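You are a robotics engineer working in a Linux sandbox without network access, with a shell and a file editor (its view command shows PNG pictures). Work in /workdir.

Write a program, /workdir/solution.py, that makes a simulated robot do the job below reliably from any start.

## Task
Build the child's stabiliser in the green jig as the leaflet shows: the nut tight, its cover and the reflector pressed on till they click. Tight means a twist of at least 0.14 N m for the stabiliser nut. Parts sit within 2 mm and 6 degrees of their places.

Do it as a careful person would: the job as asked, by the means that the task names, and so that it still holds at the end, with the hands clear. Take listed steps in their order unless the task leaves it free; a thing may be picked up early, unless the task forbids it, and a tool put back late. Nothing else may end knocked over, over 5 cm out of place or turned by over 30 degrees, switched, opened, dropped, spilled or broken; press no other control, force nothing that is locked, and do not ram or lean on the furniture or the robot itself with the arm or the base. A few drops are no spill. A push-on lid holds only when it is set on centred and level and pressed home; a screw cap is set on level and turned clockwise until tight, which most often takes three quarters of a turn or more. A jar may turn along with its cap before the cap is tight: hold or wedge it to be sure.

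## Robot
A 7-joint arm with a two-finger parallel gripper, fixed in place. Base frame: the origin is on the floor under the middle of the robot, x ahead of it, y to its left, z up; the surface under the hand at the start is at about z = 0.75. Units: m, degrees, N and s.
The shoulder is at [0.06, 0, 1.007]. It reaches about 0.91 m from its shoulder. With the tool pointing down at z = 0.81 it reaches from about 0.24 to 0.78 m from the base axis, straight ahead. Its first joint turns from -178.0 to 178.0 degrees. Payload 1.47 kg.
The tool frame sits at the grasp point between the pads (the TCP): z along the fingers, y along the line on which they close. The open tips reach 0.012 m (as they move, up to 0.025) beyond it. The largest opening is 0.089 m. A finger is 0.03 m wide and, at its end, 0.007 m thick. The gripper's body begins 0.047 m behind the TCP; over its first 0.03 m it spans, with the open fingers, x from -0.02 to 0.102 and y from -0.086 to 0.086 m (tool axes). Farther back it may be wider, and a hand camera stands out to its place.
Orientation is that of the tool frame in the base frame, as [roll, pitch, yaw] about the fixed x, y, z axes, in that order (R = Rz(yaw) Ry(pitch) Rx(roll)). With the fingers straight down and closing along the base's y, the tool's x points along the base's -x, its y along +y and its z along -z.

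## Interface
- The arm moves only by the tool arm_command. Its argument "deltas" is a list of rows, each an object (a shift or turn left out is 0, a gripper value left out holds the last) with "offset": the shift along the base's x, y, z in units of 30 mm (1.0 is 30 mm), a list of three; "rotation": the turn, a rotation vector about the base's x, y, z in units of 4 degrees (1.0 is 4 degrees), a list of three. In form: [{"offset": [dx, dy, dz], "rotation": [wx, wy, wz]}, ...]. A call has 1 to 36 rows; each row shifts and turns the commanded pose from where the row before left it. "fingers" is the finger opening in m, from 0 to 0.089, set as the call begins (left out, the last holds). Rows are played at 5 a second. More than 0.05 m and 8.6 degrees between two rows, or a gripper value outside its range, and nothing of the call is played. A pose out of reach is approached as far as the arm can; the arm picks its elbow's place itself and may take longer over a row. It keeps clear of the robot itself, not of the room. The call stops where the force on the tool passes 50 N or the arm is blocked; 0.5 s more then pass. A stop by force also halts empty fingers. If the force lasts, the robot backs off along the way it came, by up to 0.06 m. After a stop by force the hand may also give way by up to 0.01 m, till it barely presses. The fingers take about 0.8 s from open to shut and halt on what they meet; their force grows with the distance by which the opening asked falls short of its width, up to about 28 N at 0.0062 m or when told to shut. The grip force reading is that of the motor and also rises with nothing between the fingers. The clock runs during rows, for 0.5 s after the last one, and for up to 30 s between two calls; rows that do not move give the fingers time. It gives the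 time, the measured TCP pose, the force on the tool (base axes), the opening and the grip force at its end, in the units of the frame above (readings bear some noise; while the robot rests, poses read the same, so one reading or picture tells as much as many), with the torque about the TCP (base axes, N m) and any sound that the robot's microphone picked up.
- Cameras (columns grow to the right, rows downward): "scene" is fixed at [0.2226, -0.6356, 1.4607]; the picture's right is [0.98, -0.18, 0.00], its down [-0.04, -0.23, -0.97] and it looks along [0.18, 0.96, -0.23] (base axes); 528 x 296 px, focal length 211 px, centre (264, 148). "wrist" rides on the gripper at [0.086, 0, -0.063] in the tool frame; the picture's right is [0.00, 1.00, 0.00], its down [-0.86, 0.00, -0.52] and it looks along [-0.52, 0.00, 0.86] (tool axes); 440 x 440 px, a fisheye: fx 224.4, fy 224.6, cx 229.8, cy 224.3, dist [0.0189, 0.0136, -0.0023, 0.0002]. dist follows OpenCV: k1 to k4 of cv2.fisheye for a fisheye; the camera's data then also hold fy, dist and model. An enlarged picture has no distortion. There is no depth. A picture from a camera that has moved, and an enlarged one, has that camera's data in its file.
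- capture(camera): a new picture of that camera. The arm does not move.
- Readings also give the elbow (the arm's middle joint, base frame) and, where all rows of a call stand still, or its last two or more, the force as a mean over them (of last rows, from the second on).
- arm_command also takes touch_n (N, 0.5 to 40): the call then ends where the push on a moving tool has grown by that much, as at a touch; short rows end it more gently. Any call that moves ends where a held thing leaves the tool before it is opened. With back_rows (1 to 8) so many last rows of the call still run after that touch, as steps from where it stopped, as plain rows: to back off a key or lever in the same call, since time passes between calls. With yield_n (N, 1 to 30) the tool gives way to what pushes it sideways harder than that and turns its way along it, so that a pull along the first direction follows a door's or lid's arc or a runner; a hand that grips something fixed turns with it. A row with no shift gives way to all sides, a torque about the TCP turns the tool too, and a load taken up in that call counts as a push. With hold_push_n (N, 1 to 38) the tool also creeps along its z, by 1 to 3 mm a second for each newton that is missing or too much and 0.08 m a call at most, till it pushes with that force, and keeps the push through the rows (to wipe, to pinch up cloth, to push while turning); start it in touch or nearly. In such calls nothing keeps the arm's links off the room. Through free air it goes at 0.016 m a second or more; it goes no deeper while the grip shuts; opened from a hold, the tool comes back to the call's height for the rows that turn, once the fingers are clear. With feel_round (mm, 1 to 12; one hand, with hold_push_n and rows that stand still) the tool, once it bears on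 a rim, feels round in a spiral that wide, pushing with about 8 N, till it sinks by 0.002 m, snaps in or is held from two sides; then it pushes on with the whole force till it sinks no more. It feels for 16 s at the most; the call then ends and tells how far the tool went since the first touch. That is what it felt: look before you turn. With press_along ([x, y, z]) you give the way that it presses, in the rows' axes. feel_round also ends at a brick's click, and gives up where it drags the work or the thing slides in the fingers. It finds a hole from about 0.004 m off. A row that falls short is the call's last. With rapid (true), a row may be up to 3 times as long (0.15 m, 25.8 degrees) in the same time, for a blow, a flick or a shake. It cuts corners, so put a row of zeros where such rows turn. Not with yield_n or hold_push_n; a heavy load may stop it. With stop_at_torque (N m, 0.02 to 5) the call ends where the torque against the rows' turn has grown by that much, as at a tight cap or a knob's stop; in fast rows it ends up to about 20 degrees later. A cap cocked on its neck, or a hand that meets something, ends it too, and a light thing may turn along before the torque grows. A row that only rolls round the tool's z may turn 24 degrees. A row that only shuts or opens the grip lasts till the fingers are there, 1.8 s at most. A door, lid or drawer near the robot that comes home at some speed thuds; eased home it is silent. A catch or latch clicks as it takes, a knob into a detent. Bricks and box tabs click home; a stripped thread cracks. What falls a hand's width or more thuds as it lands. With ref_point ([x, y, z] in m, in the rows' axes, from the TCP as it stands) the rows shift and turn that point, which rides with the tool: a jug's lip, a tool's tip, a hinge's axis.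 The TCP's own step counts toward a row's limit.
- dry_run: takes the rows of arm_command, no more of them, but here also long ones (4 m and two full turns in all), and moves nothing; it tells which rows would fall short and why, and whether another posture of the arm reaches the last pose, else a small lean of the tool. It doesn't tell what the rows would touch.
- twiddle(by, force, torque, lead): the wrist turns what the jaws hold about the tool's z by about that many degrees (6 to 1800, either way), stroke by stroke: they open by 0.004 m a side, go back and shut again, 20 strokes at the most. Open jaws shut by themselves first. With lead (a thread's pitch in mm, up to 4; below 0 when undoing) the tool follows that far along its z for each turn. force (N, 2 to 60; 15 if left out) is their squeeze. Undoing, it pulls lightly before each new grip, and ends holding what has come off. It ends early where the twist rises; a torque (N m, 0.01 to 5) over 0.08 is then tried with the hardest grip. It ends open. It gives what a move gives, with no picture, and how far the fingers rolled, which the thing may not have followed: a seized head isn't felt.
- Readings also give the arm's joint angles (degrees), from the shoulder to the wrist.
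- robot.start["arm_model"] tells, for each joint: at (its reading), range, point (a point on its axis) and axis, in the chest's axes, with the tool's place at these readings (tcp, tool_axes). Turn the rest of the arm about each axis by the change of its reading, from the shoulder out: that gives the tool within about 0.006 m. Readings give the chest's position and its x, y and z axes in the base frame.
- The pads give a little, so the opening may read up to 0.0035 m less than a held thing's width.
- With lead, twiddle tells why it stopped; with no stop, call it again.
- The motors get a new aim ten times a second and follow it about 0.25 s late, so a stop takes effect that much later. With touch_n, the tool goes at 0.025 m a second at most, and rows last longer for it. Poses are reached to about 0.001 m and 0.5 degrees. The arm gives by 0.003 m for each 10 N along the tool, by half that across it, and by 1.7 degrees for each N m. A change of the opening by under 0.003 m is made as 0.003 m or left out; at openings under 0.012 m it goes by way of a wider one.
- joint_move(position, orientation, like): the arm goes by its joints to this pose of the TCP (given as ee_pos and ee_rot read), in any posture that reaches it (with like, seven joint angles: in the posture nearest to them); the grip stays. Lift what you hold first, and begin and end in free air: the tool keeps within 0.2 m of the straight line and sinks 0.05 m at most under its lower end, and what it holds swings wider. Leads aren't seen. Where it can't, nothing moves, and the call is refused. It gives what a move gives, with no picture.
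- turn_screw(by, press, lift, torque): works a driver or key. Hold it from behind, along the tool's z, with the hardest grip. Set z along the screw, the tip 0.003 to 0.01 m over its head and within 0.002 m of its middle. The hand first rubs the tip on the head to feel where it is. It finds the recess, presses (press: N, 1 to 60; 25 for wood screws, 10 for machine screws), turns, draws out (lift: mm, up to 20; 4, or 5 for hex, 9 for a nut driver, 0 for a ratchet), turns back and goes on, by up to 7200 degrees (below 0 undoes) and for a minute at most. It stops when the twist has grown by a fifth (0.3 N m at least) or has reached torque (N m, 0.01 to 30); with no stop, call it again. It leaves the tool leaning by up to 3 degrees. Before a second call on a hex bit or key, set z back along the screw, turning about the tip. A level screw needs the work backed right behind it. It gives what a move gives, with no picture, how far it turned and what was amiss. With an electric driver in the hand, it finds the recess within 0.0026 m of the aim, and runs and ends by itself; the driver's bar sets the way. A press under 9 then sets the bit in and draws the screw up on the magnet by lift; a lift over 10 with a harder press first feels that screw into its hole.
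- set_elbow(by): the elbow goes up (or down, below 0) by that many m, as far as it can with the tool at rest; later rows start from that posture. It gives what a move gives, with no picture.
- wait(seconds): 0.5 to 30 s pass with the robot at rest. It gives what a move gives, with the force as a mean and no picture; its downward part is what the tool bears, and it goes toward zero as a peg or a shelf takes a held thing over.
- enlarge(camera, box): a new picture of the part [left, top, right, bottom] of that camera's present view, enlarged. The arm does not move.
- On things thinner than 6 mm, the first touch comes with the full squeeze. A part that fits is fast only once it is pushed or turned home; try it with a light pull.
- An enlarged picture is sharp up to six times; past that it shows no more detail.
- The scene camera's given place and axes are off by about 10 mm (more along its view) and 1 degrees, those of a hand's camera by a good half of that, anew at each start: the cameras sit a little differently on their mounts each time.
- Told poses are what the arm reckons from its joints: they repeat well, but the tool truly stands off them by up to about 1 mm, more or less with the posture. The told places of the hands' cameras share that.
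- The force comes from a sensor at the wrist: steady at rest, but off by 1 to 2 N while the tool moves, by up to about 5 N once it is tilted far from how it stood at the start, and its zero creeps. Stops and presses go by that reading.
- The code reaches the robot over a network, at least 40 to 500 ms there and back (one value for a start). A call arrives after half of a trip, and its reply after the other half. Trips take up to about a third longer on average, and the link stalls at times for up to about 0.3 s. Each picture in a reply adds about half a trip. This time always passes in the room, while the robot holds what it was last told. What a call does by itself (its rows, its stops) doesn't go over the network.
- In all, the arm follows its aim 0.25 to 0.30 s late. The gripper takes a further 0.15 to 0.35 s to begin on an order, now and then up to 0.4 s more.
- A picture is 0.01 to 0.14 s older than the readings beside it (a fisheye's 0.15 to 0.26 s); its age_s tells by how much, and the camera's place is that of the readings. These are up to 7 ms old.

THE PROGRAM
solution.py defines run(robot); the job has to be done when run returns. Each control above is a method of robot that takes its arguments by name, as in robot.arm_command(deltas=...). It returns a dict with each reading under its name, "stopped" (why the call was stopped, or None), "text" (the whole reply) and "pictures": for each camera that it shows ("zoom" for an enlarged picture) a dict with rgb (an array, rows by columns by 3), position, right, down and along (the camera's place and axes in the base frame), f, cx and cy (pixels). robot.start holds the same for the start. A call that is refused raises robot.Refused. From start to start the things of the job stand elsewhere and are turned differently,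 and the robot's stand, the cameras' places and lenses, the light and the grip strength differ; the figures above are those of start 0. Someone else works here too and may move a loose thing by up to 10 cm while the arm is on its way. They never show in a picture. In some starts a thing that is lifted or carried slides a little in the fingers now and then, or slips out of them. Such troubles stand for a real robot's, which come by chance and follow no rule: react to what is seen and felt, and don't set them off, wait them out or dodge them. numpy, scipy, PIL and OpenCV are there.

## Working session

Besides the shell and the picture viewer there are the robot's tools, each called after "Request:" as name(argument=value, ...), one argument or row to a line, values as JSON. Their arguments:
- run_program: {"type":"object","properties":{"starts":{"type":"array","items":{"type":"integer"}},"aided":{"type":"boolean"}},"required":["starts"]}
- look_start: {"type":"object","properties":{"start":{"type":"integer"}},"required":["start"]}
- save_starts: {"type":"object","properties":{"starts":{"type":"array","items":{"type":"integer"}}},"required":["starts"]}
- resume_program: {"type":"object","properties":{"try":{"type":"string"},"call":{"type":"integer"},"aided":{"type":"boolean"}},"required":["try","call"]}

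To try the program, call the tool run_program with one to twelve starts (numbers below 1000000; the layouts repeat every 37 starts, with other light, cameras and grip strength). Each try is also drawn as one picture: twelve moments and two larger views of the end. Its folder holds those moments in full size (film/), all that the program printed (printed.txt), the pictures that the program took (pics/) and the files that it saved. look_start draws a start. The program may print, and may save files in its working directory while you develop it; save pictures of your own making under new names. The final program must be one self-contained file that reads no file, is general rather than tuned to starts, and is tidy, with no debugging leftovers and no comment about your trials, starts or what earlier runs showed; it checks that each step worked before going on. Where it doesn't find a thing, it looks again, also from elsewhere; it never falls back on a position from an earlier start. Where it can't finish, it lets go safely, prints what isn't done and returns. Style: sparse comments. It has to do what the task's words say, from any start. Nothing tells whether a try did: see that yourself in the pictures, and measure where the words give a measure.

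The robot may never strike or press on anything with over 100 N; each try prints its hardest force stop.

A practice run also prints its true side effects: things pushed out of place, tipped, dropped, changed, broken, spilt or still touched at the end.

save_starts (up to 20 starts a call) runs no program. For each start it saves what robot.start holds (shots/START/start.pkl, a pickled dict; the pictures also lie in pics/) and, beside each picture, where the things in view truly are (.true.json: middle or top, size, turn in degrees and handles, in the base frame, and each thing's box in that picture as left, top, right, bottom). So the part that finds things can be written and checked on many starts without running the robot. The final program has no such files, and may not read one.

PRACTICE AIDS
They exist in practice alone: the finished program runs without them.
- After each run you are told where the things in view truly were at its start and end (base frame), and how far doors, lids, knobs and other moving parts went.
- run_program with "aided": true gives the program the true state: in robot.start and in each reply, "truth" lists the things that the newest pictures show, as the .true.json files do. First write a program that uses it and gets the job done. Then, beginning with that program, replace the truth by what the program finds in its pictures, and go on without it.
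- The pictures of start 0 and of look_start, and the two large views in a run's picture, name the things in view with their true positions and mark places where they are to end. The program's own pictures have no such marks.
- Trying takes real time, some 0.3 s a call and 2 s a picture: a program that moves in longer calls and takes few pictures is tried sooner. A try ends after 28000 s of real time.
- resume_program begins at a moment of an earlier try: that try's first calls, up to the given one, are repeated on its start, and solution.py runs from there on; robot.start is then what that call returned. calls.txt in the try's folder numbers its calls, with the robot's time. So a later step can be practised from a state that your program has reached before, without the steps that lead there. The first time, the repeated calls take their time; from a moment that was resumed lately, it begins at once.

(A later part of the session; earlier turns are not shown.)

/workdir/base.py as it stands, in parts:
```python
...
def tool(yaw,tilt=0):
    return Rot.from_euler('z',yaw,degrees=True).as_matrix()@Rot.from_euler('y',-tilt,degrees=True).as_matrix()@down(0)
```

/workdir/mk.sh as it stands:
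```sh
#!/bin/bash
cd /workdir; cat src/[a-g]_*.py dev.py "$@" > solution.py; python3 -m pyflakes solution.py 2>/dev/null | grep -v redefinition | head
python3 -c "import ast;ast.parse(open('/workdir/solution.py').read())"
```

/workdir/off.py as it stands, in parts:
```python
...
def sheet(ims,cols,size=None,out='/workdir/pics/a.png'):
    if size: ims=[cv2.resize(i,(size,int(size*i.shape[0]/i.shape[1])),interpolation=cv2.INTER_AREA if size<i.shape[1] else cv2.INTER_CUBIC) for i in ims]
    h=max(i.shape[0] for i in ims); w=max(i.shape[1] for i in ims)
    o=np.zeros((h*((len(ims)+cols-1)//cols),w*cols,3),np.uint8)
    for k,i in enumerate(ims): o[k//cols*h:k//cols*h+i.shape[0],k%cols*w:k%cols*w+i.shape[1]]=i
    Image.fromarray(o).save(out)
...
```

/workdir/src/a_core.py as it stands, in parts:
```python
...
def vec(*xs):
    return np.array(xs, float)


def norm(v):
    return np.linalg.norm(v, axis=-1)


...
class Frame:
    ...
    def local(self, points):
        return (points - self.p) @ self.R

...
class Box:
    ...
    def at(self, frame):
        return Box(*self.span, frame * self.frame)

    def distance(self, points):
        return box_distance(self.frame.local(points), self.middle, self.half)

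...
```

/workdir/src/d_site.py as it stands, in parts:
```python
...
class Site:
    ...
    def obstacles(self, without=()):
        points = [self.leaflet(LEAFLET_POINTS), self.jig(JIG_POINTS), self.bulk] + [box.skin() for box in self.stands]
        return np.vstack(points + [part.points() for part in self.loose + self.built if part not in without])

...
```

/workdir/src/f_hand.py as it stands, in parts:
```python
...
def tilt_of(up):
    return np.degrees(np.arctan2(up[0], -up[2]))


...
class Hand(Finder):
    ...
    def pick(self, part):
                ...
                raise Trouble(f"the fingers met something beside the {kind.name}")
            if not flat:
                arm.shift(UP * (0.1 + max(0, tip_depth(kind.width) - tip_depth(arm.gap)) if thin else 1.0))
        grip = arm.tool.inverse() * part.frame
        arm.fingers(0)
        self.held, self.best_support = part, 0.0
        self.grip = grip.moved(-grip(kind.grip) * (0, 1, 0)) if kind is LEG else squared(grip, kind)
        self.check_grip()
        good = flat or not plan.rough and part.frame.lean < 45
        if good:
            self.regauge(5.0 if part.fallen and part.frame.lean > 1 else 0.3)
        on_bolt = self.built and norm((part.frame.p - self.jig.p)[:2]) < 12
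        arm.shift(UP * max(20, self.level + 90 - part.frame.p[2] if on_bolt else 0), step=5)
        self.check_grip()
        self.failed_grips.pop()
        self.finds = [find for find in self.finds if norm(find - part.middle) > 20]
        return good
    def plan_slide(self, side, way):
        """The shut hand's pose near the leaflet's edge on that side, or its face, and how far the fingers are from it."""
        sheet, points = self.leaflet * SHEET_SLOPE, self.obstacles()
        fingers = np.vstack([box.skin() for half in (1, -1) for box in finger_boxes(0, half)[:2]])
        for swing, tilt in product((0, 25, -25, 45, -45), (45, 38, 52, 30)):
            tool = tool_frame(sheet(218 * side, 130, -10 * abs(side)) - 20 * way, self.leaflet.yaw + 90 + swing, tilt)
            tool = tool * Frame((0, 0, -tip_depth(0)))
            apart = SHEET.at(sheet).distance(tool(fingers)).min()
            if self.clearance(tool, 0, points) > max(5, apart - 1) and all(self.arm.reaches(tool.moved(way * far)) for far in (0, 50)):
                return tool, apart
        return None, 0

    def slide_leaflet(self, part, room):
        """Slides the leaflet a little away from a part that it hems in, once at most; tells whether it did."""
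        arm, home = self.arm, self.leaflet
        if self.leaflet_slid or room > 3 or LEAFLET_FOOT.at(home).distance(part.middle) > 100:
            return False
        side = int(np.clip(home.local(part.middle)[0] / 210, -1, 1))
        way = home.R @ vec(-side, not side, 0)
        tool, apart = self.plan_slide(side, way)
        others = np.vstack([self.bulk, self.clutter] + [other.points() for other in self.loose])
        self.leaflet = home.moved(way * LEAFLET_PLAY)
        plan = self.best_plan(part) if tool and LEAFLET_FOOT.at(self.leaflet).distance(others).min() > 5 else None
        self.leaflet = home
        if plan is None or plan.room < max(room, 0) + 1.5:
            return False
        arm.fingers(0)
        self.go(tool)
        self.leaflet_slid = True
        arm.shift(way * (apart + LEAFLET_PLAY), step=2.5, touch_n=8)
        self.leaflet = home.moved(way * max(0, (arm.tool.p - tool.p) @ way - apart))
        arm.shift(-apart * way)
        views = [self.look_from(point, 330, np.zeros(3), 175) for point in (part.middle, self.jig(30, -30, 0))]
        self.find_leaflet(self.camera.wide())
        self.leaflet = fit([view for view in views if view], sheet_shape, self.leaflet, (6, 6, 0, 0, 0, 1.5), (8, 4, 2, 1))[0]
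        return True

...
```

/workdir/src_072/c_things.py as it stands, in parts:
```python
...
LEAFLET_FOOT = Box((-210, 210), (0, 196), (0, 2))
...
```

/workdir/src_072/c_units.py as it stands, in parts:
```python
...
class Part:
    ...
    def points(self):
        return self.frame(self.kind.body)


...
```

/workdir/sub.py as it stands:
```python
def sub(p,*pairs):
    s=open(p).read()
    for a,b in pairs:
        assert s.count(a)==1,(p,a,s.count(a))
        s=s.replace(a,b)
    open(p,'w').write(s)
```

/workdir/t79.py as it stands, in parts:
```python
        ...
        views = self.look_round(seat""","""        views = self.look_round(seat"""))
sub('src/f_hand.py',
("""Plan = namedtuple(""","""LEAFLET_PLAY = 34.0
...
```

```bash
cd /workdir && cat src/g_job.py
```

```text
# ---------------------------------------------------------------- the job

# Each part's foot is lowered from the entry, where it meets the assembly, to where it stops; it ends at its seat.
Step = namedtuple("Step", "name kind x entry stop seat")
STEPS = [Step("bolt", BOLT, 0, 17.3, 12.5, 12.5),
         Step("first washer", WASHER, 0, 77, 21, 18.4),
         Step("bush", BUSH, 0, 77, 21.5, 21.5),
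         Step("wheel", WHEEL, 0, 77, 20.9, 20.9),
         Step("second washer", WASHER, 0, 77, 57, 55),
         Step("leg", LEG, 0, 77, 58.5, 58.5),
         Step("third washer", WASHER, 0, 77, 64, 61.5),
         Step("nut", NUT, 0, 77, 73.5, 64.3),
         Step("cover", COVER, 0, 73, 66.2, 64.5),
         Step("reflector", REFLECTOR, REFLECTOR_HOLE, 61.5, 58.5, 56.5)]
TIGHT = 0.2
ATTEMPTS = 14


class Job(Hand):
    def __init__(self, robot):
        super().__init__(robot)
        self.todo = list(STEPS)
        self.placed = None
        self.clicks = self.vain_searches = 0

    def build(self):
        self.persist(self.find_way_about, "finding the jig and the parts", 3)
        while self.todo:
            self.placed, self.clicks, self.vain_searches = None, self.arm.clicks, 0
            self.persist(self.mount, self.todo[0].name, ATTEMPTS)
            self.todo.pop(0)

    def persist(self, action, name, attempts):
        for _ in range(attempts):
            try:
                return action()
            except (Trouble, self.arm.robot.Refused) as trouble:
                print(f"{name}: {trouble}")
                self.arm.rest()
        raise Lost(f"{name}: too many attempts")

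    def wanted(self):
        return [step.kind for step in self.todo]

    def find_way_about(self):
        self.find_jig()
        self.calibrate()
        self.survey(self.wanted())

    def mount(self):
        step = self.todo[0]
        self.free_hand()
        if not self.placed:
            self.check_assembly(step)
        if not self.placed:
            self.find_missing()
            self.clear_way()
            self.fetch(step.kind)
            self.insert(step)
        if step.kind is NUT:
            self.tighten(step)
        if step.kind in (COVER, REFLECTOR):
            self.press_home(step)

    def free_hand(self):
        """Brings the hand up and empty, whatever went wrong before."""
        if self.held and not self.holds():
            self.release()
        if self.clearance(self.arm.tool, self.arm.gap, self.obstacles(), self.load() if self.held else ()) < 14:
            on_axis = norm((self.arm.tool.p - self.jig.p)[:2]) < 70
            self.arm.shift(UP * max(20, self.level + (135 if on_axis else 80) - self.arm.tool.p[2]), step=8)
        if self.held:
            self.put_down()

    def find_missing(self):
        """Where a search finds nothing or a stand has moved, the whole bench is taken in anew."""
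        for _ in range(4):
            kind = next((kind for kind in self.wanted() if self.lacks(kind)), None)
            if kind is None:
                return
            expected, part = self.last_seen.get(kind), self.seek(kind)
            self.vain_searches += part is None
            if self.vain_searches > 2:
                raise Lost(f"the {kind.name} is nowhere to be seen")
            if part is None or self.on_stand(part) and expected is not None and norm(part.middle - expected) > 15:
                self.survey(self.wanted())
        raise Trouble("parts are missing")

    def lacks(self, kind):
        return sum(part.kind is kind for part in self.loose) < self.wanted().count(kind)

    def seat(self, step, height):
        return self.jig * Frame((step.x, 0, height))

    def clear_way(self):
        """Moves aside the parts that the wheel and the leg would cover or hem in."""
        coming = [Part(step.kind, self.seat(step, step.seat)) for step in self.todo if step.kind in (WHEEL, LEG)]
        if len(coming) < 2:
            return
        points = np.vstack([part.points() for part in coming])
        for part in [part for part in self.loose if part.kind not in (BOLT, BUSH, WHEEL, LEG, self.todo[0].kind)]:
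            away = norm((part.middle - self.jig.p)[:2])
            if away < 130 and not self.on_stand(part):
                plan = self.plan_pick(part, points) if away > 62 + part.kind.size else None
                if plan is None or plan.room < 3:
                    self.pick(part)
                    self.put_down()
        self.find_missing()

    def fetch(self, kind):
        """Takes up a part of this kind; one that lies or is hard to get at is first stood up in the open."""
        for _ in range(4):
            parts = [part for part in self.loose if part.kind is kind]
            if self.pick(min(parts, key=lambda part: (self.on_stand(part), norm(part.middle - self.arm.shoulder)))):
                return
            self.put_down()
            self.find_missing()
        raise Trouble(f"the {kind.name} does not stay upright")

    def height(self):
        return (self.arm.tool * self.grip).p[2] - self.level

    def plan_seat(self, step):
        frames = spins(self.seat(step, step.stop), range(0, 360, step.kind.period or 10))
        seat = self.best_of(frames, (2, step.entry - step.stop + 2, step.entry - step.stop + 20))
        if seat is None:
            raise Trouble(f"the {step.kind.name} needs another grip")
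        return seat

    def insert(self, step):
        kind, arm, rise = step.kind, self.arm, step.entry - step.stop
        self.carry(self.plan_seat(step).moved(UP * (rise + 15)))
        self.regauge()
        seat = self.plan_seat(step)
        self.carry(seat.moved(UP * (rise + 15)))
        self.lower(self.tool_for(seat.moved(UP * (rise + 2.5))))
        for attempt in range(3):
            self.regauge()
            arm.move(self.tool_for(seat.moved(UP * (rise + 2))), step=1.5, touch_n=4)
            if self.slide_on(step, attempt == 0):
                break
            arm.shift(UP * max(2, step.entry + 3 - self.height()), step=3)
        else:
            raise Trouble(f"the {kind.name} does not go on")
        if kind in (COVER, REFLECTOR) and arm.clicks == self.clicks:
            if self.height() < step.stop - 3.3:
                raise Trouble(f"the {kind.name} does not meet its seat")
            arm.shift(-UP * 14, step=1.0, touch_n=30)
        self.release()
        arm.shift(UP * (rise + 30))
        self.confirm(step, [self.camera.close(seat(kind.middle), kind.size * 1.1 + 12)], True)
        if not self.placed:
            raise Trouble(f"the {kind.name} is not seen on its seat")

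    def descend(self, step):
        """Lowers the part till it touches; gives how far it is from its stop."""
        self.check_grip()
        self.arm.shift(UP * (step.stop - 4 * (step.kind is not WASHER) - self.height()), step=1.5, touch_n=4)
        self.check_grip()
        return self.height() - step.stop

    def slide_on(self, step, first):
        """Tells whether the part got down to its stop. One that touches at another height than
        expected sits nearer to or farther from the camera than it seemed."""
        arm, rise = self.arm, step.entry - step.stop
        short = self.descend(step)
        if short < min(4, 0.3 * rise):
            return True
        if first and short > 0.6 * rise and 1.5 < abs(short - rise) < 7:
            ray = self.grip(step.kind.grip) - self.camera.mount.p
            self.grip = self.grip.moved(ray * (rise - short) / (arm.tool.R[2] @ ray))
            return False
        arm.play(still(8), hold_push_n=8, feel_round=3, press_along=DOWN)
        if not arm.reply["stopped"] and self.height() > step.stop + short - 1.5:
            return False
        return arm.clicks > self.clicks or self.descend(step) < min(4, 0.6 * rise)

    def find_on_axis(self, step, views, top):
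        """The part's frame where it sits on its axis, from its seat up to the top height, and the share of it found."""
        kind, post = step.kind, [POST.at(self.jig)]
        frames = spins(self.seat(step, step.seat), range(0, 60, 4) if kind.period == 60 else range(-3, 4) if kind is LEG else (0,))
        shifts = np.array([shift + UP * z for z in np.arange(-2, top - step.seat, 0.3) for shift in grid_of(0.5, 0.5)])
        frame = rank(views, kind.shape, frames, shifts, post)[0]
        return fit(views, kind.shape, frame, (0.5, 0.5, 1, 0.5, 0.5, 1.0 * bool(kind.period)), boxes=post)

    def confirm(self, step, views, felt):
        """Counts the part as placed if the views show it on its seat; less need show if it was felt or heard to get there."""
        frame, support = self.find_on_axis(step, views, step.stop + 3)
        if support > step.kind.bar * (0.8 if felt else 1) and step.seat - 2.5 < frame.p[2] - self.level < step.stop + (5.5 if felt else 3):
            self.placed = Part(step.kind, frame)
            self.built.append(self.placed)

    def check_assembly(self, step):
        """A part that left the fingers over its seat may have fallen into place, or hang on the bolt."""
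        kind, seat = step.kind, Part(step.kind, self.seat(step, step.seat))
        if not self.lacks(kind) or kind not in self.last_seen or norm((self.last_seen[kind] - seat.middle)[:2]) > 30:
            return
        views = self.look_round(seat.middle + UP * (step.entry - step.seat) / 2, kind.size * 1.1 + 40)
        if len(views) < 2:
            raise Trouble("the assembly cannot be looked at")
        self.confirm(step, views, self.arm.clicks > self.clicks)
        if not self.placed:
            leaning = [spun for lean in (0, 6, 12, 20, 30)
                       for spun in spins(seat.frame * Frame((0, 0, 0), turn(0, lean, 0)), range(0, 360, 360 // (lean // 2 + 1)))]
            rises = np.arange(step.stop + 2, step.entry + 3, 1.0) - step.seat
            shifts = np.array([shift + UP * z for z in rises for shift in grid_of(3, 1)])
            frame = rank(views, kind.shape, leaning, shifts, blur=0.6)[0]
            frame, support = fit(views, kind.shape, frame, (2, 2, 2, 5, 5, 20 * bool(kind.period)), (1.5, 1.0, 0.5, 0.3))
            if support > kind.bar and frame.p[2] - self.level > step.stop + 1.5:
                self.note(Part(kind, frame, fallen=True))

    def look_again(self, step):
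        """Measures the placed part anew, from where the hand is or else from all round."""
        part = self.placed
        frame, support = self.find_on_axis(step, [self.look_at(part, 14)], step.stop + 4)
        if support < part.kind.bar:
            views = self.look_round(part.middle, part.kind.size + 30) or [self.look_at(part)]
            frame, support = self.find_on_axis(step, views, step.stop + 4)
        if support < 0.8 * part.kind.bar:
            self.unseat()
        part.frame = frame
        return frame.p[2] - self.level

    def unseat(self):
        part, self.placed = self.placed, None
        self.built.remove(part)
        self.last_seen[part.kind] = part.middle
        raise Trouble(f"the {part.kind.name} is not on its seat")

    def tighten(self, step):
        arm, nut = self.arm, self.placed
        for _ in range(6):
            tool = self.tool_over(nut, NUT.low, NUT.width, nut.frame.yaw + np.arange(30, 360, 60))
            arm.fingers(NUT.width + 9)
            self.go(tool.moved(UP * 25))
            self.lower(tool)
            stopped = arm.twiddle(by=1800, force=15, torque=TIGHT, lead=1.5)["stopped"] or ""
            height = self.look_again(step)
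            if "torque asked" in stopped:
                if height < step.seat + 3.5:
                    return
                self.lower(self.tool_over(nut, NUT.low, NUT.width, [arm.tool.yaw]))
                arm.twiddle(by=-180, force=30, lead=-1.5)
                self.look_again(step)
        raise Trouble("the nut is not tight")

    def press_home(self, step):
        """Presses the part from above with the shut fingers, unless it has clicked and sits home."""
        arm, part = self.arm, self.placed
        if arm.clicks > self.clicks and part.frame.p[2] - self.level < step.seat + 1.5:
            return
        tool = self.tool_over(part, part.kind.body[:, 2].max(), 0, self.jig.yaw + np.arange(0, 360, 30))
        self.go(tool.moved(UP * 25))
        arm.fingers(0)
        self.lower(tool.moved(-UP * 5))
        if arm.tool.p[2] > tool.p[2] + 4:
            self.unseat()
        arm.shift(-UP * 18, step=1.0, touch_n=34)
        arm.shift(UP * 35)
        arm.fingers(part.kind.width + 9)
        if self.look_again(step) > step.seat + (2 if arm.clicks > self.clicks else 0.8):
            raise Trouble(f"the {part.kind.name} did not click home")

    def stand_clear(self):
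        """Lets go of anything still held, on whatever is under it, and lifts the hand away."""
        arm = self.arm
        arm.rest()
        if self.held:
            arm.shift(UP * min(-1, self.level + 20 - arm.tool.p[2]), step=4, touch_n=3)
            self.release()
        if not (self.leaflet and self.look_from(self.jig(40, -30, 60), 240, np.zeros(3), 120)):
            arm.shift(UP * max(5, self.level + 220 - arm.tool.p[2]), step=5, touch_n=5)


def run(robot):
    job = Job(robot)
    try:
        job.build()
        print("The stabiliser is built.")
    except (Lost, robot.Refused) as reason:
        print(f"Not done: {', '.join(step.name for step in job.todo)} ({reason})")
    job.stand_clear()
```

```bash
cd /workdir && cat src/d_site.py
```

```text
# ---------------------------------------------------------------- the workplace

# For each view of the jig: the tool's yaw, tilt and place, and the radius looked at.
JIG_STATIONS = [(180, 0, (0, 0, 135), 60), (120, 0, (0, -30, 160), 70), (60, 10, (30, -50, 210), 125),
                (180, 28, (10, 0, 170), 70), (180, -18, (20, -10, 200), 125), (235, 0, (0, -10, 140), 60),
                (-50, 0, (-20, -30, 170), 70), (0, 20, (-40, -30, 170), 70)]


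class Site:
    """What stands where, and how the hand gets round it."""

    def __init__(self, robot):
        self.arm = Arm(robot)
        self.camera = Camera(self.arm)
        self.level = 750.0
        self.jig = self.leaflet = self.bench_tint = None
        self.loose = []
        self.built = []
        self.stands = []
        self.clutter = self.bulk = np.zeros((0, 3))

    # -- keeping clear

    def screens(self):
        """What may hide a loose part."""
        boxes = [box.at(part.frame) for part in self.built if part.kind is not WHEEL for box in part.kind.boxes]
        return [SHEET.at(self.leaflet * SHEET_SLOPE), POST.at(self.jig)] + boxes

    def obstacles(self, without=()):
        points = [self.leaflet(LEAFLET_POINTS), self.jig(JIG_POINTS), self.bulk] + [box.skin() for box in self.stands]
        return np.vstack(points + [part.points() for part in self.loose + self.built if part not in without])

    def clearance(self, tool, gap, points, load=()):
        """The least distance, up to 25, from the hand and what it holds to the points and the bench."""
        middles, halves = half_hand(round(gap))
        heights = tool(middles)[:, 2] - halves @ np.abs(tool.R[2]) - self.level
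        heights[:2] += 10
        least = min(25, heights.min(), norm(points - self.arm.wrist_point(tool)).min(initial=200) - 65)
        local = tool.local(points)
        near = local[(np.abs(local - (23, 0, -138)) < (105, 105, 185)).all(1)]
        near[:, 1] = np.abs(near[:, 1])
        least = box_distance(near[:, None], middles, halves).min(initial=least)
        for box in load:
            height = tool(box.frame(box.middle))[2] - box.half @ np.abs(tool.R[2] @ box.frame.R) - self.level
            least = min(height, box.distance(local).min(initial=least))
        return least

    def peril(self, tool, box):
        """Grows with the chance that a thing which slips here rolls off the bench."""
        _, inward, height = self.jig.local(tool(box.frame(box.middle)))
        scatter = 12 + max(height - 35, 0)
        return scatter / (scatter + max(inward - BENCH_FRONT, 0))

    def route(self, start, goal, load, points):
        """A way to the goal that rises only where something is in the way, or None. A load is kept low and away from the edge."""
        arm, ends, step = self.arm, [start, goal], 20 if load else 26
        room = [self.clearance(end, arm.gap, points, load) - 1.5 for end in ends]

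        def free(pose):
            need = [r + 0.2 * norm((pose.p - end.p)[:2]) + 0.3 * norm(turn_of(pose.R @ end.R.T)) for r, end in zip(room, ends)]
            if min(norm((pose.p - end.p)[:2]) for end in ends) < 1:
                need = [n - np.clip(r - 2, 0, 14) for n, r in zip(need, room)]
            return (arm.reaches(pose, 16) or any(norm((pose.p - end.p)[:2]) < 30 and abs(wrap(pose.yaw - end.yaw)) < 30 for end in ends)) \
                and self.clearance(pose, arm.gap, points, load) > min(14, *need)

        def lifted(pose, z):
            return pose if any(pose is end and z == end.p[2] for end in ends) else arm.pulled_in(pose.moved(UP * (z - pose.p[2])))

        def lowest(pose):
            floor = min(end.p[2] for end in ends) if load and pose not in ends else pose.p[2]
            return next((z for z in np.arange(floor, self.level + 450, 7) if pose in ends or free(lifted(pose, z))), np.inf)

        ways = []
        for front in (np.inf, 0, -30, -50, -70) if load else (np.inf, 0, -50):
            stops = [start] + [end.moved(self.jig.R[:, 1] * (front - self.jig.local(end.p)[1]))
                               for end in ends if self.jig.local(end.p)[1] > front + 10] + [goal]
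            track = [start] + [pose for a, b in zip(stops, stops[1:]) for pose in arm.between(a, b, step)]
            heights, k = np.array([lowest(pose) for pose in track]), np.arange(len(track))
            heights = (heights - 1.5 * step * np.maximum(np.abs(k - k[:, None]) - 1, 0)).max(1)
            for extra in (0, 15, 40, 80) if np.isfinite(heights).all() else ():
                stops = [start] + [lifted(pose, z + extra) for pose, z in zip(track, heights)] + [goal]
                way = [pose for a, b in zip(stops, stops[1:]) for pose in arm.between(a, b, step + 1, 8.3)]
                if all(free(pose) for pose in way):
                    cost = sum(self.peril(pose, load[0]) for pose in way) if load else 4 * len(way) + max(pose.p[2] for pose in way)
                    ways.append((cost, way))
                    break
        return min(ways, key=lambda way: way[0])[1] if ways else None

    def way_out(self, end, load, points):
        """The poses of a short move from the end to where the hand has room to rise."""
        arm = self.arm
        need = min(self.clearance(end, arm.gap, points, load) - 1.5, 4)
        for length, swing, rise, heading in product((0, 25, 50, 80, 120), (0, 25, -25, 50, -50), (20, 0, 60), range(0, 360, 30)):
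            out = arm.pulled_in(Frame(upright(end.p, heading)(length, 0, rise), turn(0, 0, swing) @ end.R))
            if (length or not heading) and arm.reaches(out, 16) \
                    and all(self.clearance(arm.pulled_in(out.moved(UP * up)), arm.gap, points, load) > 16 for up in range(0, 300, 20)):
                way = arm.between(end, out, 8, 4)
                if all(self.clearance(pose, arm.gap, points, load) > need for pose in way):
                    return [end] + way
        raise Trouble("the hand is hemmed in")

    def way_to(self, goal, load=()):
        points = np.vstack([self.obstacles(), self.clutter])
        if self.clearance(goal, self.arm.gap, points, load) < -0.5:
            raise Trouble("something is in the hand's way")
        way = self.route(self.arm.tool, goal, load, points)
        if way:
            return way
        first, last = (self.way_out(end, load, points) for end in (self.arm.tool, goal))
        way = self.route(first[-1], last[-1], load, points)
        if not way:
            raise Trouble("there is no free way for the hand")
        return first[1:] + way + last[-2::-1]

    def go(self, goal, load=()):
        arm = self.arm
        if not load and arm.tangled():
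            arm.shift(UP * max(5, self.level + 330 - arm.tool.p[2]))
            self.swing_over(self.jig(0, -60, 0))
        way = self.way_to(goal, load)
        rows = 7 if max(tool_angles(pose)[1] for pose in way) > 40 else 34
        for k in range(0, len(way), rows):
            arm.raise_elbow()
            if not arm.follow(way[k:k + rows]):
                break
        if norm(arm.tool.p - goal.p) + norm(turn_of(arm.tool.R @ goal.R.T)) > 8 or arm.reply["stopped"]:
            raise Trouble("the move ended early")

    def viewpoint(self, point, height, aside=(0, 0, 0)):
        """A pose from which the camera looks down on the point."""
        arm, mount, points = self.arm, self.camera.mount, self.obstacles()
        over, options = upright(point + UP * height + aside, bearing(point - arm.shoulder)), []
        for pull, side, roll, tilt in product(range(0, 281, 35), (0, 60, -60), range(-135, 136, 30), (0, 15, 30)):
            eye = over(-pull, side, 0)
            R = tool_frame(eye, over.yaw - roll, tilt).R
            tool = Frame(eye - R @ mount.p, R)
            sight = tool.R.T @ (point - eye)
            off_best = np.degrees(np.arccos(sight @ turn(0, -16, 0)[:, 2] / norm(sight)))
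            if off_best < 32 and arm.reaches(tool):
                swing = abs(arm.wrist_roll(tool) - arm.wrist_roll(arm.tool))
                options.append((pull + 2 * abs(side) + 3 * off_best + 0.3 * swing, len(options), eye, tool))
        for screens in (self.screens(), self.screens()[:1]):
            for _, _, eye, tool in sorted(options):
                if not any(box.hides(eye, point, 8) for box in screens) and self.clearance(tool, OPEN, points) > 20:
                    return tool
        raise Trouble("there is no place to look from")

    # -- finding the jig

    def find_jig(self):
        arm, camera = self.arm, self.camera
        arm.shift(UP * max(5, self.level + 370 - arm.tool.p[2]), fingers=OPEN / 1000)
        first = np.clip(bearing(arm.tool.p - arm.shoulder), -60, 60)
        headings = sorted(np.arange(-100, 101, 40), key=lambda h: abs(h - first))
        for heading in [first] + headings:
            self.swing_over(upright(arm.shoulder, heading)(420, 0, 0))
            plate = spot_jig(camera.wide(), self.level)
            if plate is None:
                continue
            self.swing_over(plate.p)
            wide = camera.wide()
            plate = spot_jig(wide, self.level)
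            if plate is None:
                continue
            view = camera.close(plate.p, 125)
            ways = [search(view, jig_shape, spins(plate * upright((-63 * side, 0, 0), 90 - 90 * side), range(-4, 5)), grid_of(12, 1))
                    for side in (1, -1)]
            sockets = [fit([view], socket_shape, way, (3, 3, 5, 0, 0, 2), (2, 1))[1] for way in ways]
            self.jig = fit([view], jig_shape, ways[int(np.argmax(sockets))], (3, 3, 5, 0, 0, 2), (2, 1))[0]
            if max(sockets) > 0.5:
                self.read_bench(wide)
                self.find_leaflet(wide)
                return
        raise Trouble("the jig was not found")

    def swing_over(self, point, swivel=0):
        out = point - self.arm.shoulder
        spot = upright((*self.arm.shoulder[:2], self.level + 360), bearing(out))(np.clip(np.hypot(*out[:2]) - 60, 340, 520), 0, 0)
        self.arm.swing_to(tool_frame(spot, bearing(out), 20), swivel)
        self.arm.rest()

    def read_bench(self, view):
        strip = ground(self.jig(0, -60, 0), self.jig.yaw, 180, 25, 5)
        self.bench_tint = np.median(np.array(tints(view.sample(view.smooth, view.project(strip))))[:, view.shows(strip)], axis=1)

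    def find_leaflet(self, view):
        self.leaflet = spot_leaflet(view, self.leaflet or self.jig * upright((60, 120, 0)), self.bench_tint, 130, 27)
        if self.leaflet is None:
            raise Trouble("the leaflet was not found")

    def view_jig(self, stations, elbow=0):
        """Pictures of the jig from those stations that the hand can get to, with the elbow that much higher."""
        arm, points, views = self.arm, self.obstacles(), []
        poses = [(tool_frame(self.jig(place), self.jig.yaw + yaw, tilt), radius) for yaw, tilt, place, radius in stations]
        for tool, radius in sorted(poses, key=lambda pose: arm.wrist_roll(pose[0])):
            if arm.reaches(tool) and self.clearance(tool, arm.gap, points) > 22:
                self.go(tool)
                if elbow:
                    arm.move_elbow(elbow)
                views.append(self.camera.close(self.jig(radius - 55, 0, 12), radius))
                if elbow:
                    arm.move_elbow(250)
        return views

    def calibrate(self):
        """Finds the jig's place, the camera's mount error and the joints' offsets together,
        from views all round and with the elbow to either side."""
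        arm = self.arm
        arm.offsets = np.zeros(7)
        views = self.view_jig(JIG_STATIONS)
        if len(views) < 4:
            raise Trouble("too few views of the jig")
        for swivel in (45, -45):
            arm.shift(UP * (self.level + 300 - arm.tool.p[2]), step=35)
            self.swing_over(self.jig(0, -60, 0), swivel)
            views += self.view_jig(JIG_STATIONS[:2], -70)
        seen = []
        for view in views:
            way = search(view, jig_shape, spins(self.jig, range(-2, 3)), grid_of(20, 0.8))
            seen.append(fit([view], jig_shape, way, (3, 3, 6, 1, 1, 2), (2.5, 1.2, 0.6))[0])

        def unpack(x):
            error, offsets = Frame(x[4:7], turn(*x[7:10])), np.r_[0, x[10:], 0]
            eyes = [arm.correction(view.joints, offsets) * view.told * error for view in views]
            return self.jig.moved(x[:3]) * upright((0, 0, 0), x[3]), error, offsets, eyes

        x = np.zeros(15)
        for reach in (1.0, 0.6, 0.4, 0.3):
            pairs = [match(view, jig_shape, way, reach) for view, way in zip(views, seen)]

            def misses(x):
                jig, _, _, eyes = unpack(x)
                return np.concatenate([softened(miss(jig, eye), reach) * weight for eye, (miss, weight) in zip(eyes, pairs)]
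                                      + [x[4:7] / 20, x[7:10] / 3, x[10:] / 0.1])

            x = least_squares(misses, x, method="lm").x
            jig, error, offsets, eyes = unpack(x)
            for view, eye in zip(views, eyes):
                view.eye = eye
            seen = [fit([view], jig_shape, jig, (0.4, 0.4, 0.4, 0, 0, 0), (0.6,))[0] for view in views]
        self.jig, self.camera.error, self.level, arm.offsets = jig, error, jig.p[2], offsets
        self.leaflet = self.leaflet.moved(UP * (self.level - self.leaflet.p[2]))
        arm.rest()
        if np.median([norm(way.p - jig.p) for way in seen]) > 0.8:
            raise Trouble("the views of the jig do not agree")
```

```bash
cd /workdir && cat src/e_find.py; cat sub.py lg.sh rs2.sh off.py
```

```text
# ---------------------------------------------------------------- finding the parts

STATIONS = [(-380, 40), (-270, 190), (-250, 10), (-110, -10), (30, -30), (170, -30), (300, -10), (450, 0), (380, 150)]
FAR_STATIONS = [(560, -20), (540, 150), (-480, 0), (-440, 220)]
STANDS = {WASHER: PEG_BOARD, LEG: LEG_REST}
STAND_HEIGHT = 20.0


class Finder(Site):
    def __init__(self, robot):
        super().__init__(robot)
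        self.last_seen = {}
        self.bare = np.zeros((0, 4))
        self.looks = 0
        self.finds = []

    def on_ground(self, points):
        """The points put down on the bench or on what stands there."""
        points = points * (1, 1, 0) + UP * self.level
        heights = self.level + 8 * (PLATE.at(self.jig).distance(points + UP) < 0)
        for wheel in (part.frame.p for part in self.built if part.kind is WHEEL):
            away = norm((points - wheel)[..., :2])
            heights = np.where(away < 56, wheel[2] + np.where(away < RECESS, RECESS_FLOOR, 21), heights)
        return points + UP * (heights - self.level)[..., None]

    def on_stand(self, part):
        return part.kind in STANDS and part.frame.lean < 8 and abs(part.frame.p[2] - self.level - STAND_HEIGHT) < 4 \
            and PLATE.at(self.jig).distance(part.frame.p) > 25

    def note(self, part):
        self.loose.append(part)
        if self.on_stand(part):
            self.stands += [box.at(part.frame) for box in STANDS[part.kind]]

    def forget(self, part):
        self.loose.remove(part)
        self.last_seen[part.kind] = part.middle

    def known(self):
        """Points on the parts whose places are known, of the wheel only on its tyre."""
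        return np.vstack([self.jig(SCREWS)] + [part.frame(part.kind.body[(part.kind is not WHEEL) | (norm(part.kind.body[:, :2]) > 46)])
                                               for part in self.loose + self.built])

    def sight(self, view):
        return Sight(view, self.bench_tint, self.screens())

    def look_from(self, point, height, aside, radius):
        """A picture of the point from above and a shift aside, or None where the hand cannot get."""
        try:
            self.go(self.viewpoint(point, height, aside))
        except Trouble:
            return None
        if self.arm.gap < OPEN - 4:
            self.arm.fingers(OPEN)
        return self.camera.close(point, radius)

    def look_round(self, point, radius):
        """Pictures of the point from three sides."""
        self.looks += 1
        asides = [upright((0, 0, 0), self.jig.yaw + 120 * k + 50 * self.looks)(70, 0, 0) for k in range(3)]
        return [view for view in (self.look_from(point, 115 + 1.25 * radius, aside, radius) for aside in asides) if view]

    def look_at(self, part, margin=9):
        return self.camera.close(part.middle, part.kind.size * 1.1 + margin)

    def survey(self, wanted):
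        """Looks over the whole bench and lists the loose parts that stand as they are meant to."""
        views = []
        for station in sorted(STATIONS, reverse=self.jig.local(self.arm.tool.p)[0] > 30):
            views.append(self.look_from(self.jig(*station, 0), 330, np.zeros(3), 175))
            if station[0] == 30 and views[-1]:
                self.find_leaflet(self.camera.wide())
        views = [view for view in views if view]
        if len(views) < 4:
            raise Trouble("too few views of the bench")
        self.leaflet = fit(views, sheet_shape, self.leaflet, (6, 6, 0, 0, 0, 1.5), (8, 4, 2, 1))[0]
        sights = [self.sight(view) for view in views]
        finds = {part: score for kind in dict.fromkeys(wanted) for score, part in self.detect(sights, kind)}
        # From afar, an upturned reflector looks like the cover.
        doubtful = {part for part, score in finds.items() if score < 0.5 or part.kind is COVER}
        for _ in range(4):
            self.take_stock(sorted(finds, key=lambda part: (wanted.index(part.kind), -finds[part])), wanted, sights)
            try:
                for part in [part for part in self.loose if part in doubtful]:
                    self.measure(part)
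                    doubtful.remove(part)
                return
            except Trouble:
                finds = {other: score for other, score in finds.items()
                         if other.kind is not part.kind or norm(other.middle - part.middle) > 20}

    def detect(self, sights, kind):
        spots = ground(self.jig(0, 72, 0), self.jig.yaw, 540, 197, 3 if kind.size > 40 else 1.5)
        found = spot_parts(sights, kind, self.on_ground(spots))
        if kind in STANDS:
            found += [(score * 1.4, frame) for score, frame in spot_parts(sights, kind, spots + UP * STAND_HEIGHT)]
        return [(score, Part(kind, frame)) for score, frame in found]

    def take_stock(self, parts, wanted, sights):
        """Notes the likeliest of the parts, as many as are wanted and no two at one place."""
        self.loose = []
        for part in parts:
            alone = all(norm((part.middle - other.middle)[:2]) > (20 if other.kind is part.kind else 12)
                        for other in self.loose + self.built)
            if alone and sum(other.kind is part.kind for other in self.loose) < wanted.count(part.kind):
                self.note(part)
        self.map_bench(sights)

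    def map_bench(self, sights):
        """Notes how wide the bench is bare at each spot, and what else lies about; big things count as tall."""
        step, self.bulk = 3.0, np.zeros((0, 3))
        known, spots = self.obstacles(), ground(self.jig(0, 90, 0), self.jig.yaw, 540, 215, step)

        def shows_bench(points):
            return np.max([np.prod(sight.read("bench", points), 0) for sight in sights], 0) > 0.5

        def apart(points, others):
            return cKDTree(others[:, :2]).query(points[..., :2])[0]

        bare = cv2.medianBlur(shows_bench(spots).astype(np.uint8), 3)
        under_parts = apart(spots, np.vstack([self.jig.p] + [part.points() for part in self.loose])) < 10
        self.bare = np.dstack([spots, cv2.distanceTransform(bare | under_parts, cv2.DIST_L2, 5) * step])[::3, ::3].reshape(-1, 4)
        clutter, bulk = [], [self.bulk]
        for sight in sights:
            unknown = sight.beside(known, 10) * sight.maps["no bench"].astype(np.float32)
            strange = sight.view.sample(unknown, sight.view.project(spots)) > 0.5
            strange &= (self.jig.local(spots)[..., 1] > BENCH_FRONT + 30) & (LEAFLET_FOOT.at(self.leaflet).distance(spots) > 8)
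            strange = cv2.morphologyEx(strange.astype(np.uint8), cv2.MORPH_OPEN, np.ones((4, 4)))
            _, patches, stats, _ = cv2.connectedComponentsWithStats(strange)
            clutter.append(((patches > 0) & (bare == 0))[::2, ::2])
            big = spots[::2, ::2][((patches > 0) & (stats[patches, 4] * step ** 2 > 2500))[::2, ::2]]
            for height in (20, 50, 80) if len(big) else ():
                points = big + (sight.view.eye.p - big) * height / (sight.view.eye.p[2] - self.level)
                bulk.append(points[~shows_bench(points[None])[0]])
        self.clutter = spots[::2, ::2][np.any(clutter, 0)] + UP * 12
        self.bulk = np.unique(np.round(np.vstack(bulk) / 6), axis=0) * 6

    def free_spots(self, kind):
        """Bare spots well away from other things, the assembly and the bench's edge; the roomy and near ones first."""
        spots, local = self.bare[:, :3], self.jig.local(self.bare[:, :3])
        room = np.minimum(self.bare[:, 3], cKDTree(self.obstacles()[:, :2]).query(spots[:, :2])[0]) - min(kind.size, 45)
        away = norm((spots - self.arm.shoulder)[:, :2])
        cost = norm(spots - self.arm.tool.p) - 12 * np.minimum(room, 45) + 4 * np.maximum(-40 - local[:, 1], 0)
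        cost[(room < 5) | (local[:, 1] < BENCH_FRONT + 50) | (norm(local[:, :2]) < 100 + kind.size) | (away < 330) | (away > 640)] = np.inf
        chosen = []
        while len(chosen) < 6 and np.isfinite(cost.min()):
            chosen.append(spots[cost.argmin()])
            cost[norm(spots - chosen[-1]) < 45] = np.inf
        return chosen

    def seek(self, kind):
        """Looks for a part however it lies, first where it was last seen and then all over the bench.
        A find that has led nowhere before counts for less."""
        near = self.last_seen.get(kind, self.jig.p) * (1, 1, 0) + UP * self.level
        finds = [(0.33, None)]
        for spot in self.suspects(kind, near):
            part, support = self.locate(kind, spot)
            if part:
                before = sum(norm(part.middle - find) < 6 for find in self.finds)
                finds.append((support - min(0.06 * before, max(0, support - 0.36)), part))
                if finds[-1][0] > (0.4 if kind is WHEEL else 0.5):
                    break
        _, part = max(finds, key=lambda find: find[0])
        if part:
            self.finds.append(part.middle)
            self.note(part)
        return part

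    def suspects(self, kind, near):
        """Goes from view to view and gives each new spot at which something of the part's colour shows."""
        stations = sorted((self.jig(*station, 0) for station in STATIONS + FAR_STATIONS), key=lambda station: norm(station - near))
        tried = []
        for place in [near] * 3 + stations:
            self.looks += 1
            view = self.look_from(place, 330, upright((0, 0, 0), 137 * self.looks)(70, 0, 0), 175)
            spots = blobs(self.sight(view), kind, self.known(), self.level + 8) if view else ()
            spots = [(norm(spot - near) - 150 * main, spot) for spot, main in spots] + [(60, near)] * (kind in self.last_seen)
            for _, spot in sorted(spots, key=lambda spot: spot[0]):
                if self.jig.local(spot)[1] > BENCH_FRONT - 10 and norm((spot - self.arm.shoulder)[:2]) < 900 \
                        and norm(spot - place) < 180 and all(norm(spot - other) > 20 for other in tried):
                    tried.append(spot)
                    yield self.on_ground(spot)

    def locate(self, kind, spot):
        sights = [self.sight(view) for view in self.look_round(spot + UP * 10, kind.size * 1.2 + 30)]
        frame, support = find_pose(sights, kind, spot, self.known(), self.screens(), self.on_ground) if len(sights) > 1 else (None, 0)
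        return frame and Part(kind, frame, fallen=True), support

    def measure(self, part):
        """Takes a close look at a loose part, to find exactly where it is; gives the picture."""
        kind, screens = part.kind, self.screens()
        self.go(self.viewpoint(part.middle + UP * 5, 170))
        view = self.look_at(part, 24 if part.fallen else 18)
        frames, angles = [part.frame], (0,)

        def best_of(frames):
            starts = [search(view, kind.shape, spins(frame, angles, frame(kind.middle)), grid_of(5, 0.3), screens) for frame in frames]
            fits = [fit([view], kind.shape, frame, (2, 2, 0.3, 0, 0, 3 * bool(kind.period)), boxes=screens) for frame in starts]
            return max(fits, key=lambda f: f[1], default=(None, 0))

        if not part.fallen:
            spots = ground(part.middle, 0, 16 + kind.size / 3, 16 + kind.size / 3, 1.0)
            spots = spots * (1, 1, 0) + UP * (self.level + STAND_HEIGHT) if self.on_stand(part) else self.on_ground(spots)
            frames += [frame for _, frame in spot_parts([self.sight(view)], kind, spots)[:1]]
            angles = {0: (0,), 60: range(0, 60, 4), 360: range(-9, 10)}[kind.period]
        frame, support = best_of(frames)
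        if support < (0.33 if part.fallen else kind.bar):
            self.forget(part)
            if part.fallen:  # it may have rolled on
                shade = shader([self.sight(view)], kind, self.known())
                frame, support = best_of(resting_poses([view], shade, kind, part.middle, screens, self.on_ground))
            if support < kind.bar:
                raise Trouble(f"the {kind.name} is not where it seemed to be")
            self.note(part)
        part.frame = frame
        return view


def sub(p,*pairs):
    s=open(p).read()
    for a,b in pairs:
        assert s.count(a)==1,(p,a,s.count(a))
        s=s.replace(a,b)
    open(p,'w').write(s)
#!/bin/bash
grep -vE "^     o[0-9]+ (pinpoint|measure|regauge) .* (0\.[6-9][0-9]|1\.00) |regauge cpu|slide_leaflet cpu 0.0 False|measure cpu|pick (bolt|washer|bush|wheel|leg|nut|cover|refl)|reply [0-9.]+ +\{'hardest|survey cpu|calibrate cpu" runs/$1/log.txt | sed 's/  */ /g; s/\[ /[/g; s/ \]/]/g' | cut -c1-${2:-130}
#!/bin/bash
# rs2.sh RUN "step name" nsteps natt "DROPS literal": resumes at the start of a step with forced drops
cd /workdir; python3 - "$@" <<'Q'
import sys,re
run,step,n,a,drops=sys.argv[1:6]
l=[l for l in open(f'runs/{run}/log.txt') if l.startswith(f'STEP {step} ')][0]; t=float(l.split('t=')[1].split()[0]); k=l.split()[-1]
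b=open(f'runs/{run}/{k}.pkl','rb').read()
open('resume.py','w').write(f"\nSNAP='{b.hex()}'\nNSTEPS={n};NATT={a};DROPS={drops};CAP={t}+900\n"+open('resume_t.py').read()+open('chaos2.py').read())
print([c for c in open(f'runs/{run}/calls.txt').read().split('\n') if c and abs(float(c.split()[1])-t)<0.7])
Q
./mk.sh resume.py
import pickle,glob,sys,time
for f in sorted(glob.glob('/workdir/src/*.py')): exec(compile(open(f).read(),f,'exec'))
np.set_printoptions(precision=2,suppress=True,linewidth=170)
from PIL import Image
def mk(d):
    v=View.__new__(View)
    v.rgb=d['rgb']; v.smooth=cv2.GaussianBlur(v.rgb.astype(np.float32),(0,0),0.8)
    v.told=Frame(*d['told']); v.eye=Frame(*d['eye']); v.tool=Frame(*d['tool']); v.gap=d['gap']; v.focal=d['focal']; v.centre=d['centre']; v.dist=d['dist']
    return v
def load(run):
    L=pickle.load(open(f'/workdir/runs/{run}/log.pkl','rb'))
    L['cal']=[mk(d) for d in L['cal']]
    L['views']=[(mk(a),mk(b)) for a,b in L['views']]
    L['jig']=Frame(*L['jig']); L['leaflet']=Frame(*L['leaflet'])
    return L
RUNS=['009_start0']+[f'010_start{k}' for k in (1,2,4,7,8,9,12,13,16,18)]
def draw(view,pts,img=None,k=2,col=(255,0,0),r=1):
    if img is None: img=cv2.resize(view.rgb,None,fx=k,fy=k,interpolation=cv2.INTER_CUBIC)
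    for p in (view.project(pts)+0.5)*k-0.5:
        if np.isfinite(p).all() and abs(p).max()<5000: cv2.circle(img,(int(round(p[0]*8)),int(round(p[1]*8))),r*6,col,-1,cv2.LINE_AA,3)
    return img
def sheet(ims,cols,size=None,out='/workdir/pics/a.png'):
    if size: ims=[cv2.resize(i,(size,int(size*i.shape[0]/i.shape[1])),interpolation=cv2.INTER_AREA if size<i.shape[1] else cv2.INTER_CUBIC) for i in ims]
    h=max(i.shape[0] for i in ims); w=max(i.shape[1] for i in ims)
    o=np.zeros((h*((len(ims)+cols-1)//cols),w*cols,3),np.uint8)
    for k,i in enumerate(ims): o[k//cols*h:k//cols*h+i.shape[0],k%cols*w:k%cols*w+i.shape[1]]=i
    Image.fromarray(o).save(out)
import json
def pic(path,E=Frame((0,0,0)),gap=88):
    d=json.load(open(path+'.json')); d=dict(d); d['rgb']=np.array(Image.open(path+'.png').convert('RGB'))
    return d
NAMES={'stabiliser axle bolt':BOLT,'stabiliser washer':WASHER,'brass wheel bush':BUSH,'pink stabiliser wheel':WHEEL,'white stabiliser leg':LEG,'stabiliser nut':NUT,'black nut cover':COVER,'round orange reflector':REFLECTOR}
def truth(L):
    o=[]
    for x in L['truth']:
        if x['name'] in NAMES:
            k=NAMES[x['name']]; F=upright((x['centre'][0]*1e3,x['centre'][1]*1e3,x['foot_top_z'][0]*1e3),x['yaw'])
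            o.append(Part(k,F*Frame((-76,0,0)) if k is LEG else F))
    return o
def screens(L): return [SHEET.at(L['leaflet']*SHEET_SLOPE),POST.at(L['jig'])]
def survey(run,k):
    d=pickle.load(open(f'/workdir/runs/{run}/survey{k}.pkl','rb')); d['views']=[mk(v) for v in d['views']]; d['jig']=Frame(*d['jig']); d['leaflet']=Frame(*d['leaflet']); return d
def crop(v,p,r,size=300):
    x,y=v.project(p); h=r*v.scale(p); k=size/2/h
    return cv2.warpAffine(v.rgb,np.array([[k,0,size/2-k*x],[0,k,size/2-k*y]]),(size,size),flags=cv2.INTER_CUBIC)

def unsnap(run,k):
    def un(x):
        if isinstance(x,list): return [un(v) for v in x]
        if isinstance(x,tuple) and x and isinstance(x[0],str):
            if x[0]=='K': return globals()[x[1].upper()]
            if x[0]=='S': return [s for s in STEPS if s.name==x[1]][0]
            if x[0]=='D': return {un(a):un(b) for a,b in x[1]}
            if x[0]=='O':
                o=object.__new__(globals()[x[1]]); vars(o).update({k:un(v) for k,v in x[2].items()}); return o
        return x
    s=un(pickle.load(open(f'/workdir/runs/{run}/s{k}.pkl','rb'))); s.camera.arm=s.arm; return s
```

```bash
cd /workdir && python3 - <<'Q'
from sub import sub
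sub('src/f_hand.py',
('''"""The shut hand's pose near the leaflet's edge on that side, or its face, and how far the fingers are from it."""''',
 '''"""The shut hand's pose beside the leaflet's edge on that side, and how far the fingers are from it."""'''),
('sheet(218 * side, 130, -10 * abs(side))','sheet(218 * side, 130, -10)'),
('''"""Slides the leaflet a little away from a part that it hems in, once at most; tells whether it did."""
        arm, home = self.arm, self.leaflet
        if self.leaflet_slid or room > 3 or LEAFLET_FOOT.at(home).distance(part.middle) > 100:
            return False
        side = int(np.clip(home.local(part.middle)[0] / 210, -1, 1))
        way = home.R @ vec(-side, not side, 0)
''','''"""Slides the leaflet a little sideways, away from a part that it hems in, once at most; tells whether it did."""
        arm, home = self.arm, self.leaflet
        side = int(np.clip(home.local(part.middle)[0] / 210, -1, 1))
        if self.leaflet_slid or not side or room > 3 or LEAFLET_FOOT.at(home).distance(part.middle) > 100:
            return False
        way = -side * home.R[:, 0]
'''),
('good = flat or not plan.rough and part.frame.lean < 45','good = flat or not plan.rough and part.frame.lean < 45 and abs(tilt_of(self.grip.R[:, 2])) < 66'),
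)
sub('src/e_find.py',
('''        spots, local = self.bare[:, :3], self.jig.local(self.bare[:, :3])
        room = np.minimum(self.bare[:, 3], cKDTree(self.obstacles()[:, :2]).query(spots[:, :2])[0]) - min(kind.size, 45)
''','''        spots, local, points = self.bare[:, :3], self.jig.local(self.bare[:, :3]), self.obstacles()
        to_any, to_tall = (cKDTree(p[:, :2]).query(spots[:, :2])[0] for p in (points, points[points[:, 2] > self.level + 40]))
        room = np.minimum(self.bare[:, 3], to_any) - min(kind.size, 45)
'''),
('''        cost = norm(spots - self.arm.tool.p) - 12 * np.minimum(room, 45) + 4 * np.maximum(-40 - local[:, 1], 0)
''','''        cost = norm(spots - self.arm.tool.p) - 12 * np.minimum(room, 45) - 4 * np.minimum(to_tall, 120)
        cost += 4 * np.maximum(-40 - local[:, 1], 0)
'''))
Q
sed -n 170,184p src/f_hand.py; ls runs | tail -8; ls runs/077*/*.pkl | grep -E '/s[0-9]' ; ./lg.sh $(ls runs | grep ^077) | head -50
```

```text
        grip = arm.tool.inverse() * part.frame
        arm.fingers(0)
        self.held, self.best_support = part, 0.0
        self.grip = grip.moved(-grip(kind.grip) * (0, 1, 0)) if kind is LEG else squared(grip, kind)
        self.check_grip()
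        good = flat or not plan.rough and part.frame.lean < 45 and abs(tilt_of(self.grip.R[:, 2])) < 66
        if good:
            self.regauge(5.0 if part.fallen and part.frame.lean > 1 else 0.3)
        on_bolt = self.built and norm((part.frame.p - self.jig.p)[:2]) < 12
        arm.shift(UP * max(20, self.level + 90 - part.frame.p[2] if on_bolt else 0), step=5)
        self.check_grip()
        self.failed_grips.pop()
        self.finds = [find for find in self.finds if norm(find - part.middle) > 20]
        return good

072_start136
072_start137
072_start164
073_start133
074_start133
075_start134
076_start134
077_start134
runs/077_start134/s1.pkl
runs/077_start134/s2.pkl
runs/077_start134/s3.pkl
runs/077_start134/s4.pkl
STEP reflector t=809.0 s1
 o001 best_of reflector 0.50 [162.1 62.7 15.5] lean 180 moved [-0.1 -0. -0.1]
 plan_pick cpu 1.7 reflector None
 plan_pick cpu 4.3 reflector angles [110. 56. 0.] gap 27 room 0.4 ROUGH pad [-14.3 0. 24.5]
 plan_pick cpu 4.9 reflector None
 plan_pick cpu 0.7 reflector angles [130. 60. 0.] gap 37 room 3.9 pad [-11.4 -0. 23.2]
 push 8 tip [59.9 142.2 116.9] F [-2.4 1.7 1.4] gap 0.0
 POSTURE False [-17. 33. 59. 120. 31. 18. -87.] [77. 38. -124.]
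 slide_leaflet cpu 2.0 True [61. 84.6 0.] -0.2
 o002 best_of reflector 0.50 [161.9 62.5 15.6] lean 180 moved [0.1 0. -0.1]
 plan_pick cpu 2.1 reflector angles [-110. 10. 0.] gap 37 room 2.2 pad [-5.5 -0. 22.5]
 plan_pick cpu 4.2 reflector angles [110. 56. 0.] gap 30 room 0.6 ROUGH pad [-14.3 0. 24.5]
 o004 support reflector 0.77 [162.2 62.7 15.6] lean 180 moved [-0. -0. 0.]
[879s] put_down
 plan_rest cpu 0.2 [421.1 -35.1 16.7] lean 165 tool [140. -5. -0.]
 push 3 foot [421.8 -35.3 17.2] F [0.9 0.5 0.6] gap 22.7
[902s] seek reflector
 o005 LOCATE reflector guess [425.6 -36.7 0.] 0.59 [425.1 -34.3 7.6] lean 180
 o006 best_of reflector 0.54 [424.6 -34.4 15.2] lean 180 moved [-0. -0. -0.1]
 plan_pick cpu 0.5 reflector angles [70. 60. 0.] gap 37 room 8.0 pad [-11.4 -0. 23.8]
 reply 956.9 {'OOR': 'row 1'} [-41. 33. 34. 116. 58. 43. -127.]
 ELBOW [0.1971, -0.2109, 1.166] [0.2261, -0.1071, 1.23] [-68. 53. 64. 120. 18. 26. -103.] [-41. 33. 34. 116. 58. 43. -127.] dt 2.7
 o008 support reflector 0.86 [424.8 -34.3 15.3] lean 180 moved [0. 0.1 0.]
[968s] put_down
 plan_rest cpu 0.2 [416.4 -31.9 13.4] lean 100 tool [110. -20. -0.]
 push 3 foot [416.5 -31.7 12.9] F [1.8 -0.5 -0.7] gap 22.5
[983s] seek reflector
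 o009 LOCATE reflector guess [423.2 -35.6 0.] 0.77 [421.3 -33.6 11.8] lean 90
 o010 best_of reflector 0.71 [414.3 -30. 11.9] lean 90 moved [0.2 0.1 -0.]
 plan_pick cpu 0.1 reflector angles [110. 0. 0.] gap 37 room 7.7 pad [0. -0. 14.6]
 o012 support reflector 0.80 [414.2 -30.3 12.3] lean 90 moved [-0. -0. 0.]
[1033s] put_down
 plan_rest cpu 2.9 [415.6 -35. 11.4] lean 90 tool [135. -0. -0.]
 push 3 foot [415.5 -35.2 11.7] F [0.3 0.4 0.4] gap 22.5
[1046s] seek reflector
 o013 LOCATE reflector guess [423.6 -36.6 0.] 0.77 [423.4 -37.5 12.1] lean 90
 o014 best_of reflector 0.73 [415.9 -37.3 12.] lean 90 moved [-0.3 0. -0.1]
 plan_pick cpu 0.1 reflector angles [-45. 0. 0.] gap 37 room 7.5 pad [-9. 0. 14.4]
 o016 support reflector 0.95 [415.9 -37.3 11.4] lean 90 moved [0. 0. -0.]
[1099s] put_down
 plan_rest cpu 0.1 [424.8 -38.1 1.2] lean 29 tool [75. 61. 0.]
 reply 1109.7 {'OOR': 'row 1'} [-29. 34. 24. 116. 74. 39. -135.]
 ELBOW [0.211, -0.2212, 1.1371] [0.247, -0.081, 1.224] [-66. 59. 63. 122. 14. 14. -98.] [-29. 34. 24. 116. 74. 39. -135.] dt 3.0 m
 push 3 foot [425.3 -38. 2.3] F [-2.7 2.7 0.9] gap 22.5
[1119s] seek reflector
 o017 find_pose reflector 0.85 [425.1 -37.2 0.9] lean 27 moved [0.4 0.2 0.1]
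 o018 LOCATE reflector guess [423.6 -31.1 0.] 0.85 [423.5 -34.4 7.6] lean 27
 o019 best_of reflector 0.75 [425.2 -37.4 1.2] lean 27 moved [-0.1 -0.1 -0.2]
 plan_pick cpu 0.1 reflector angles [75. 45. 0.] gap 37 room 8.0 pad [-9. -0. 18.8]
 o021 support reflector 0.85 [425. -37.1 1.9] lean 27 moved [0. -0. 0.]
```

```bash
cd /workdir && ./mk.sh && awk 'length>140' src/*.py; cp -r src src_078
```

```text
(no output)
```

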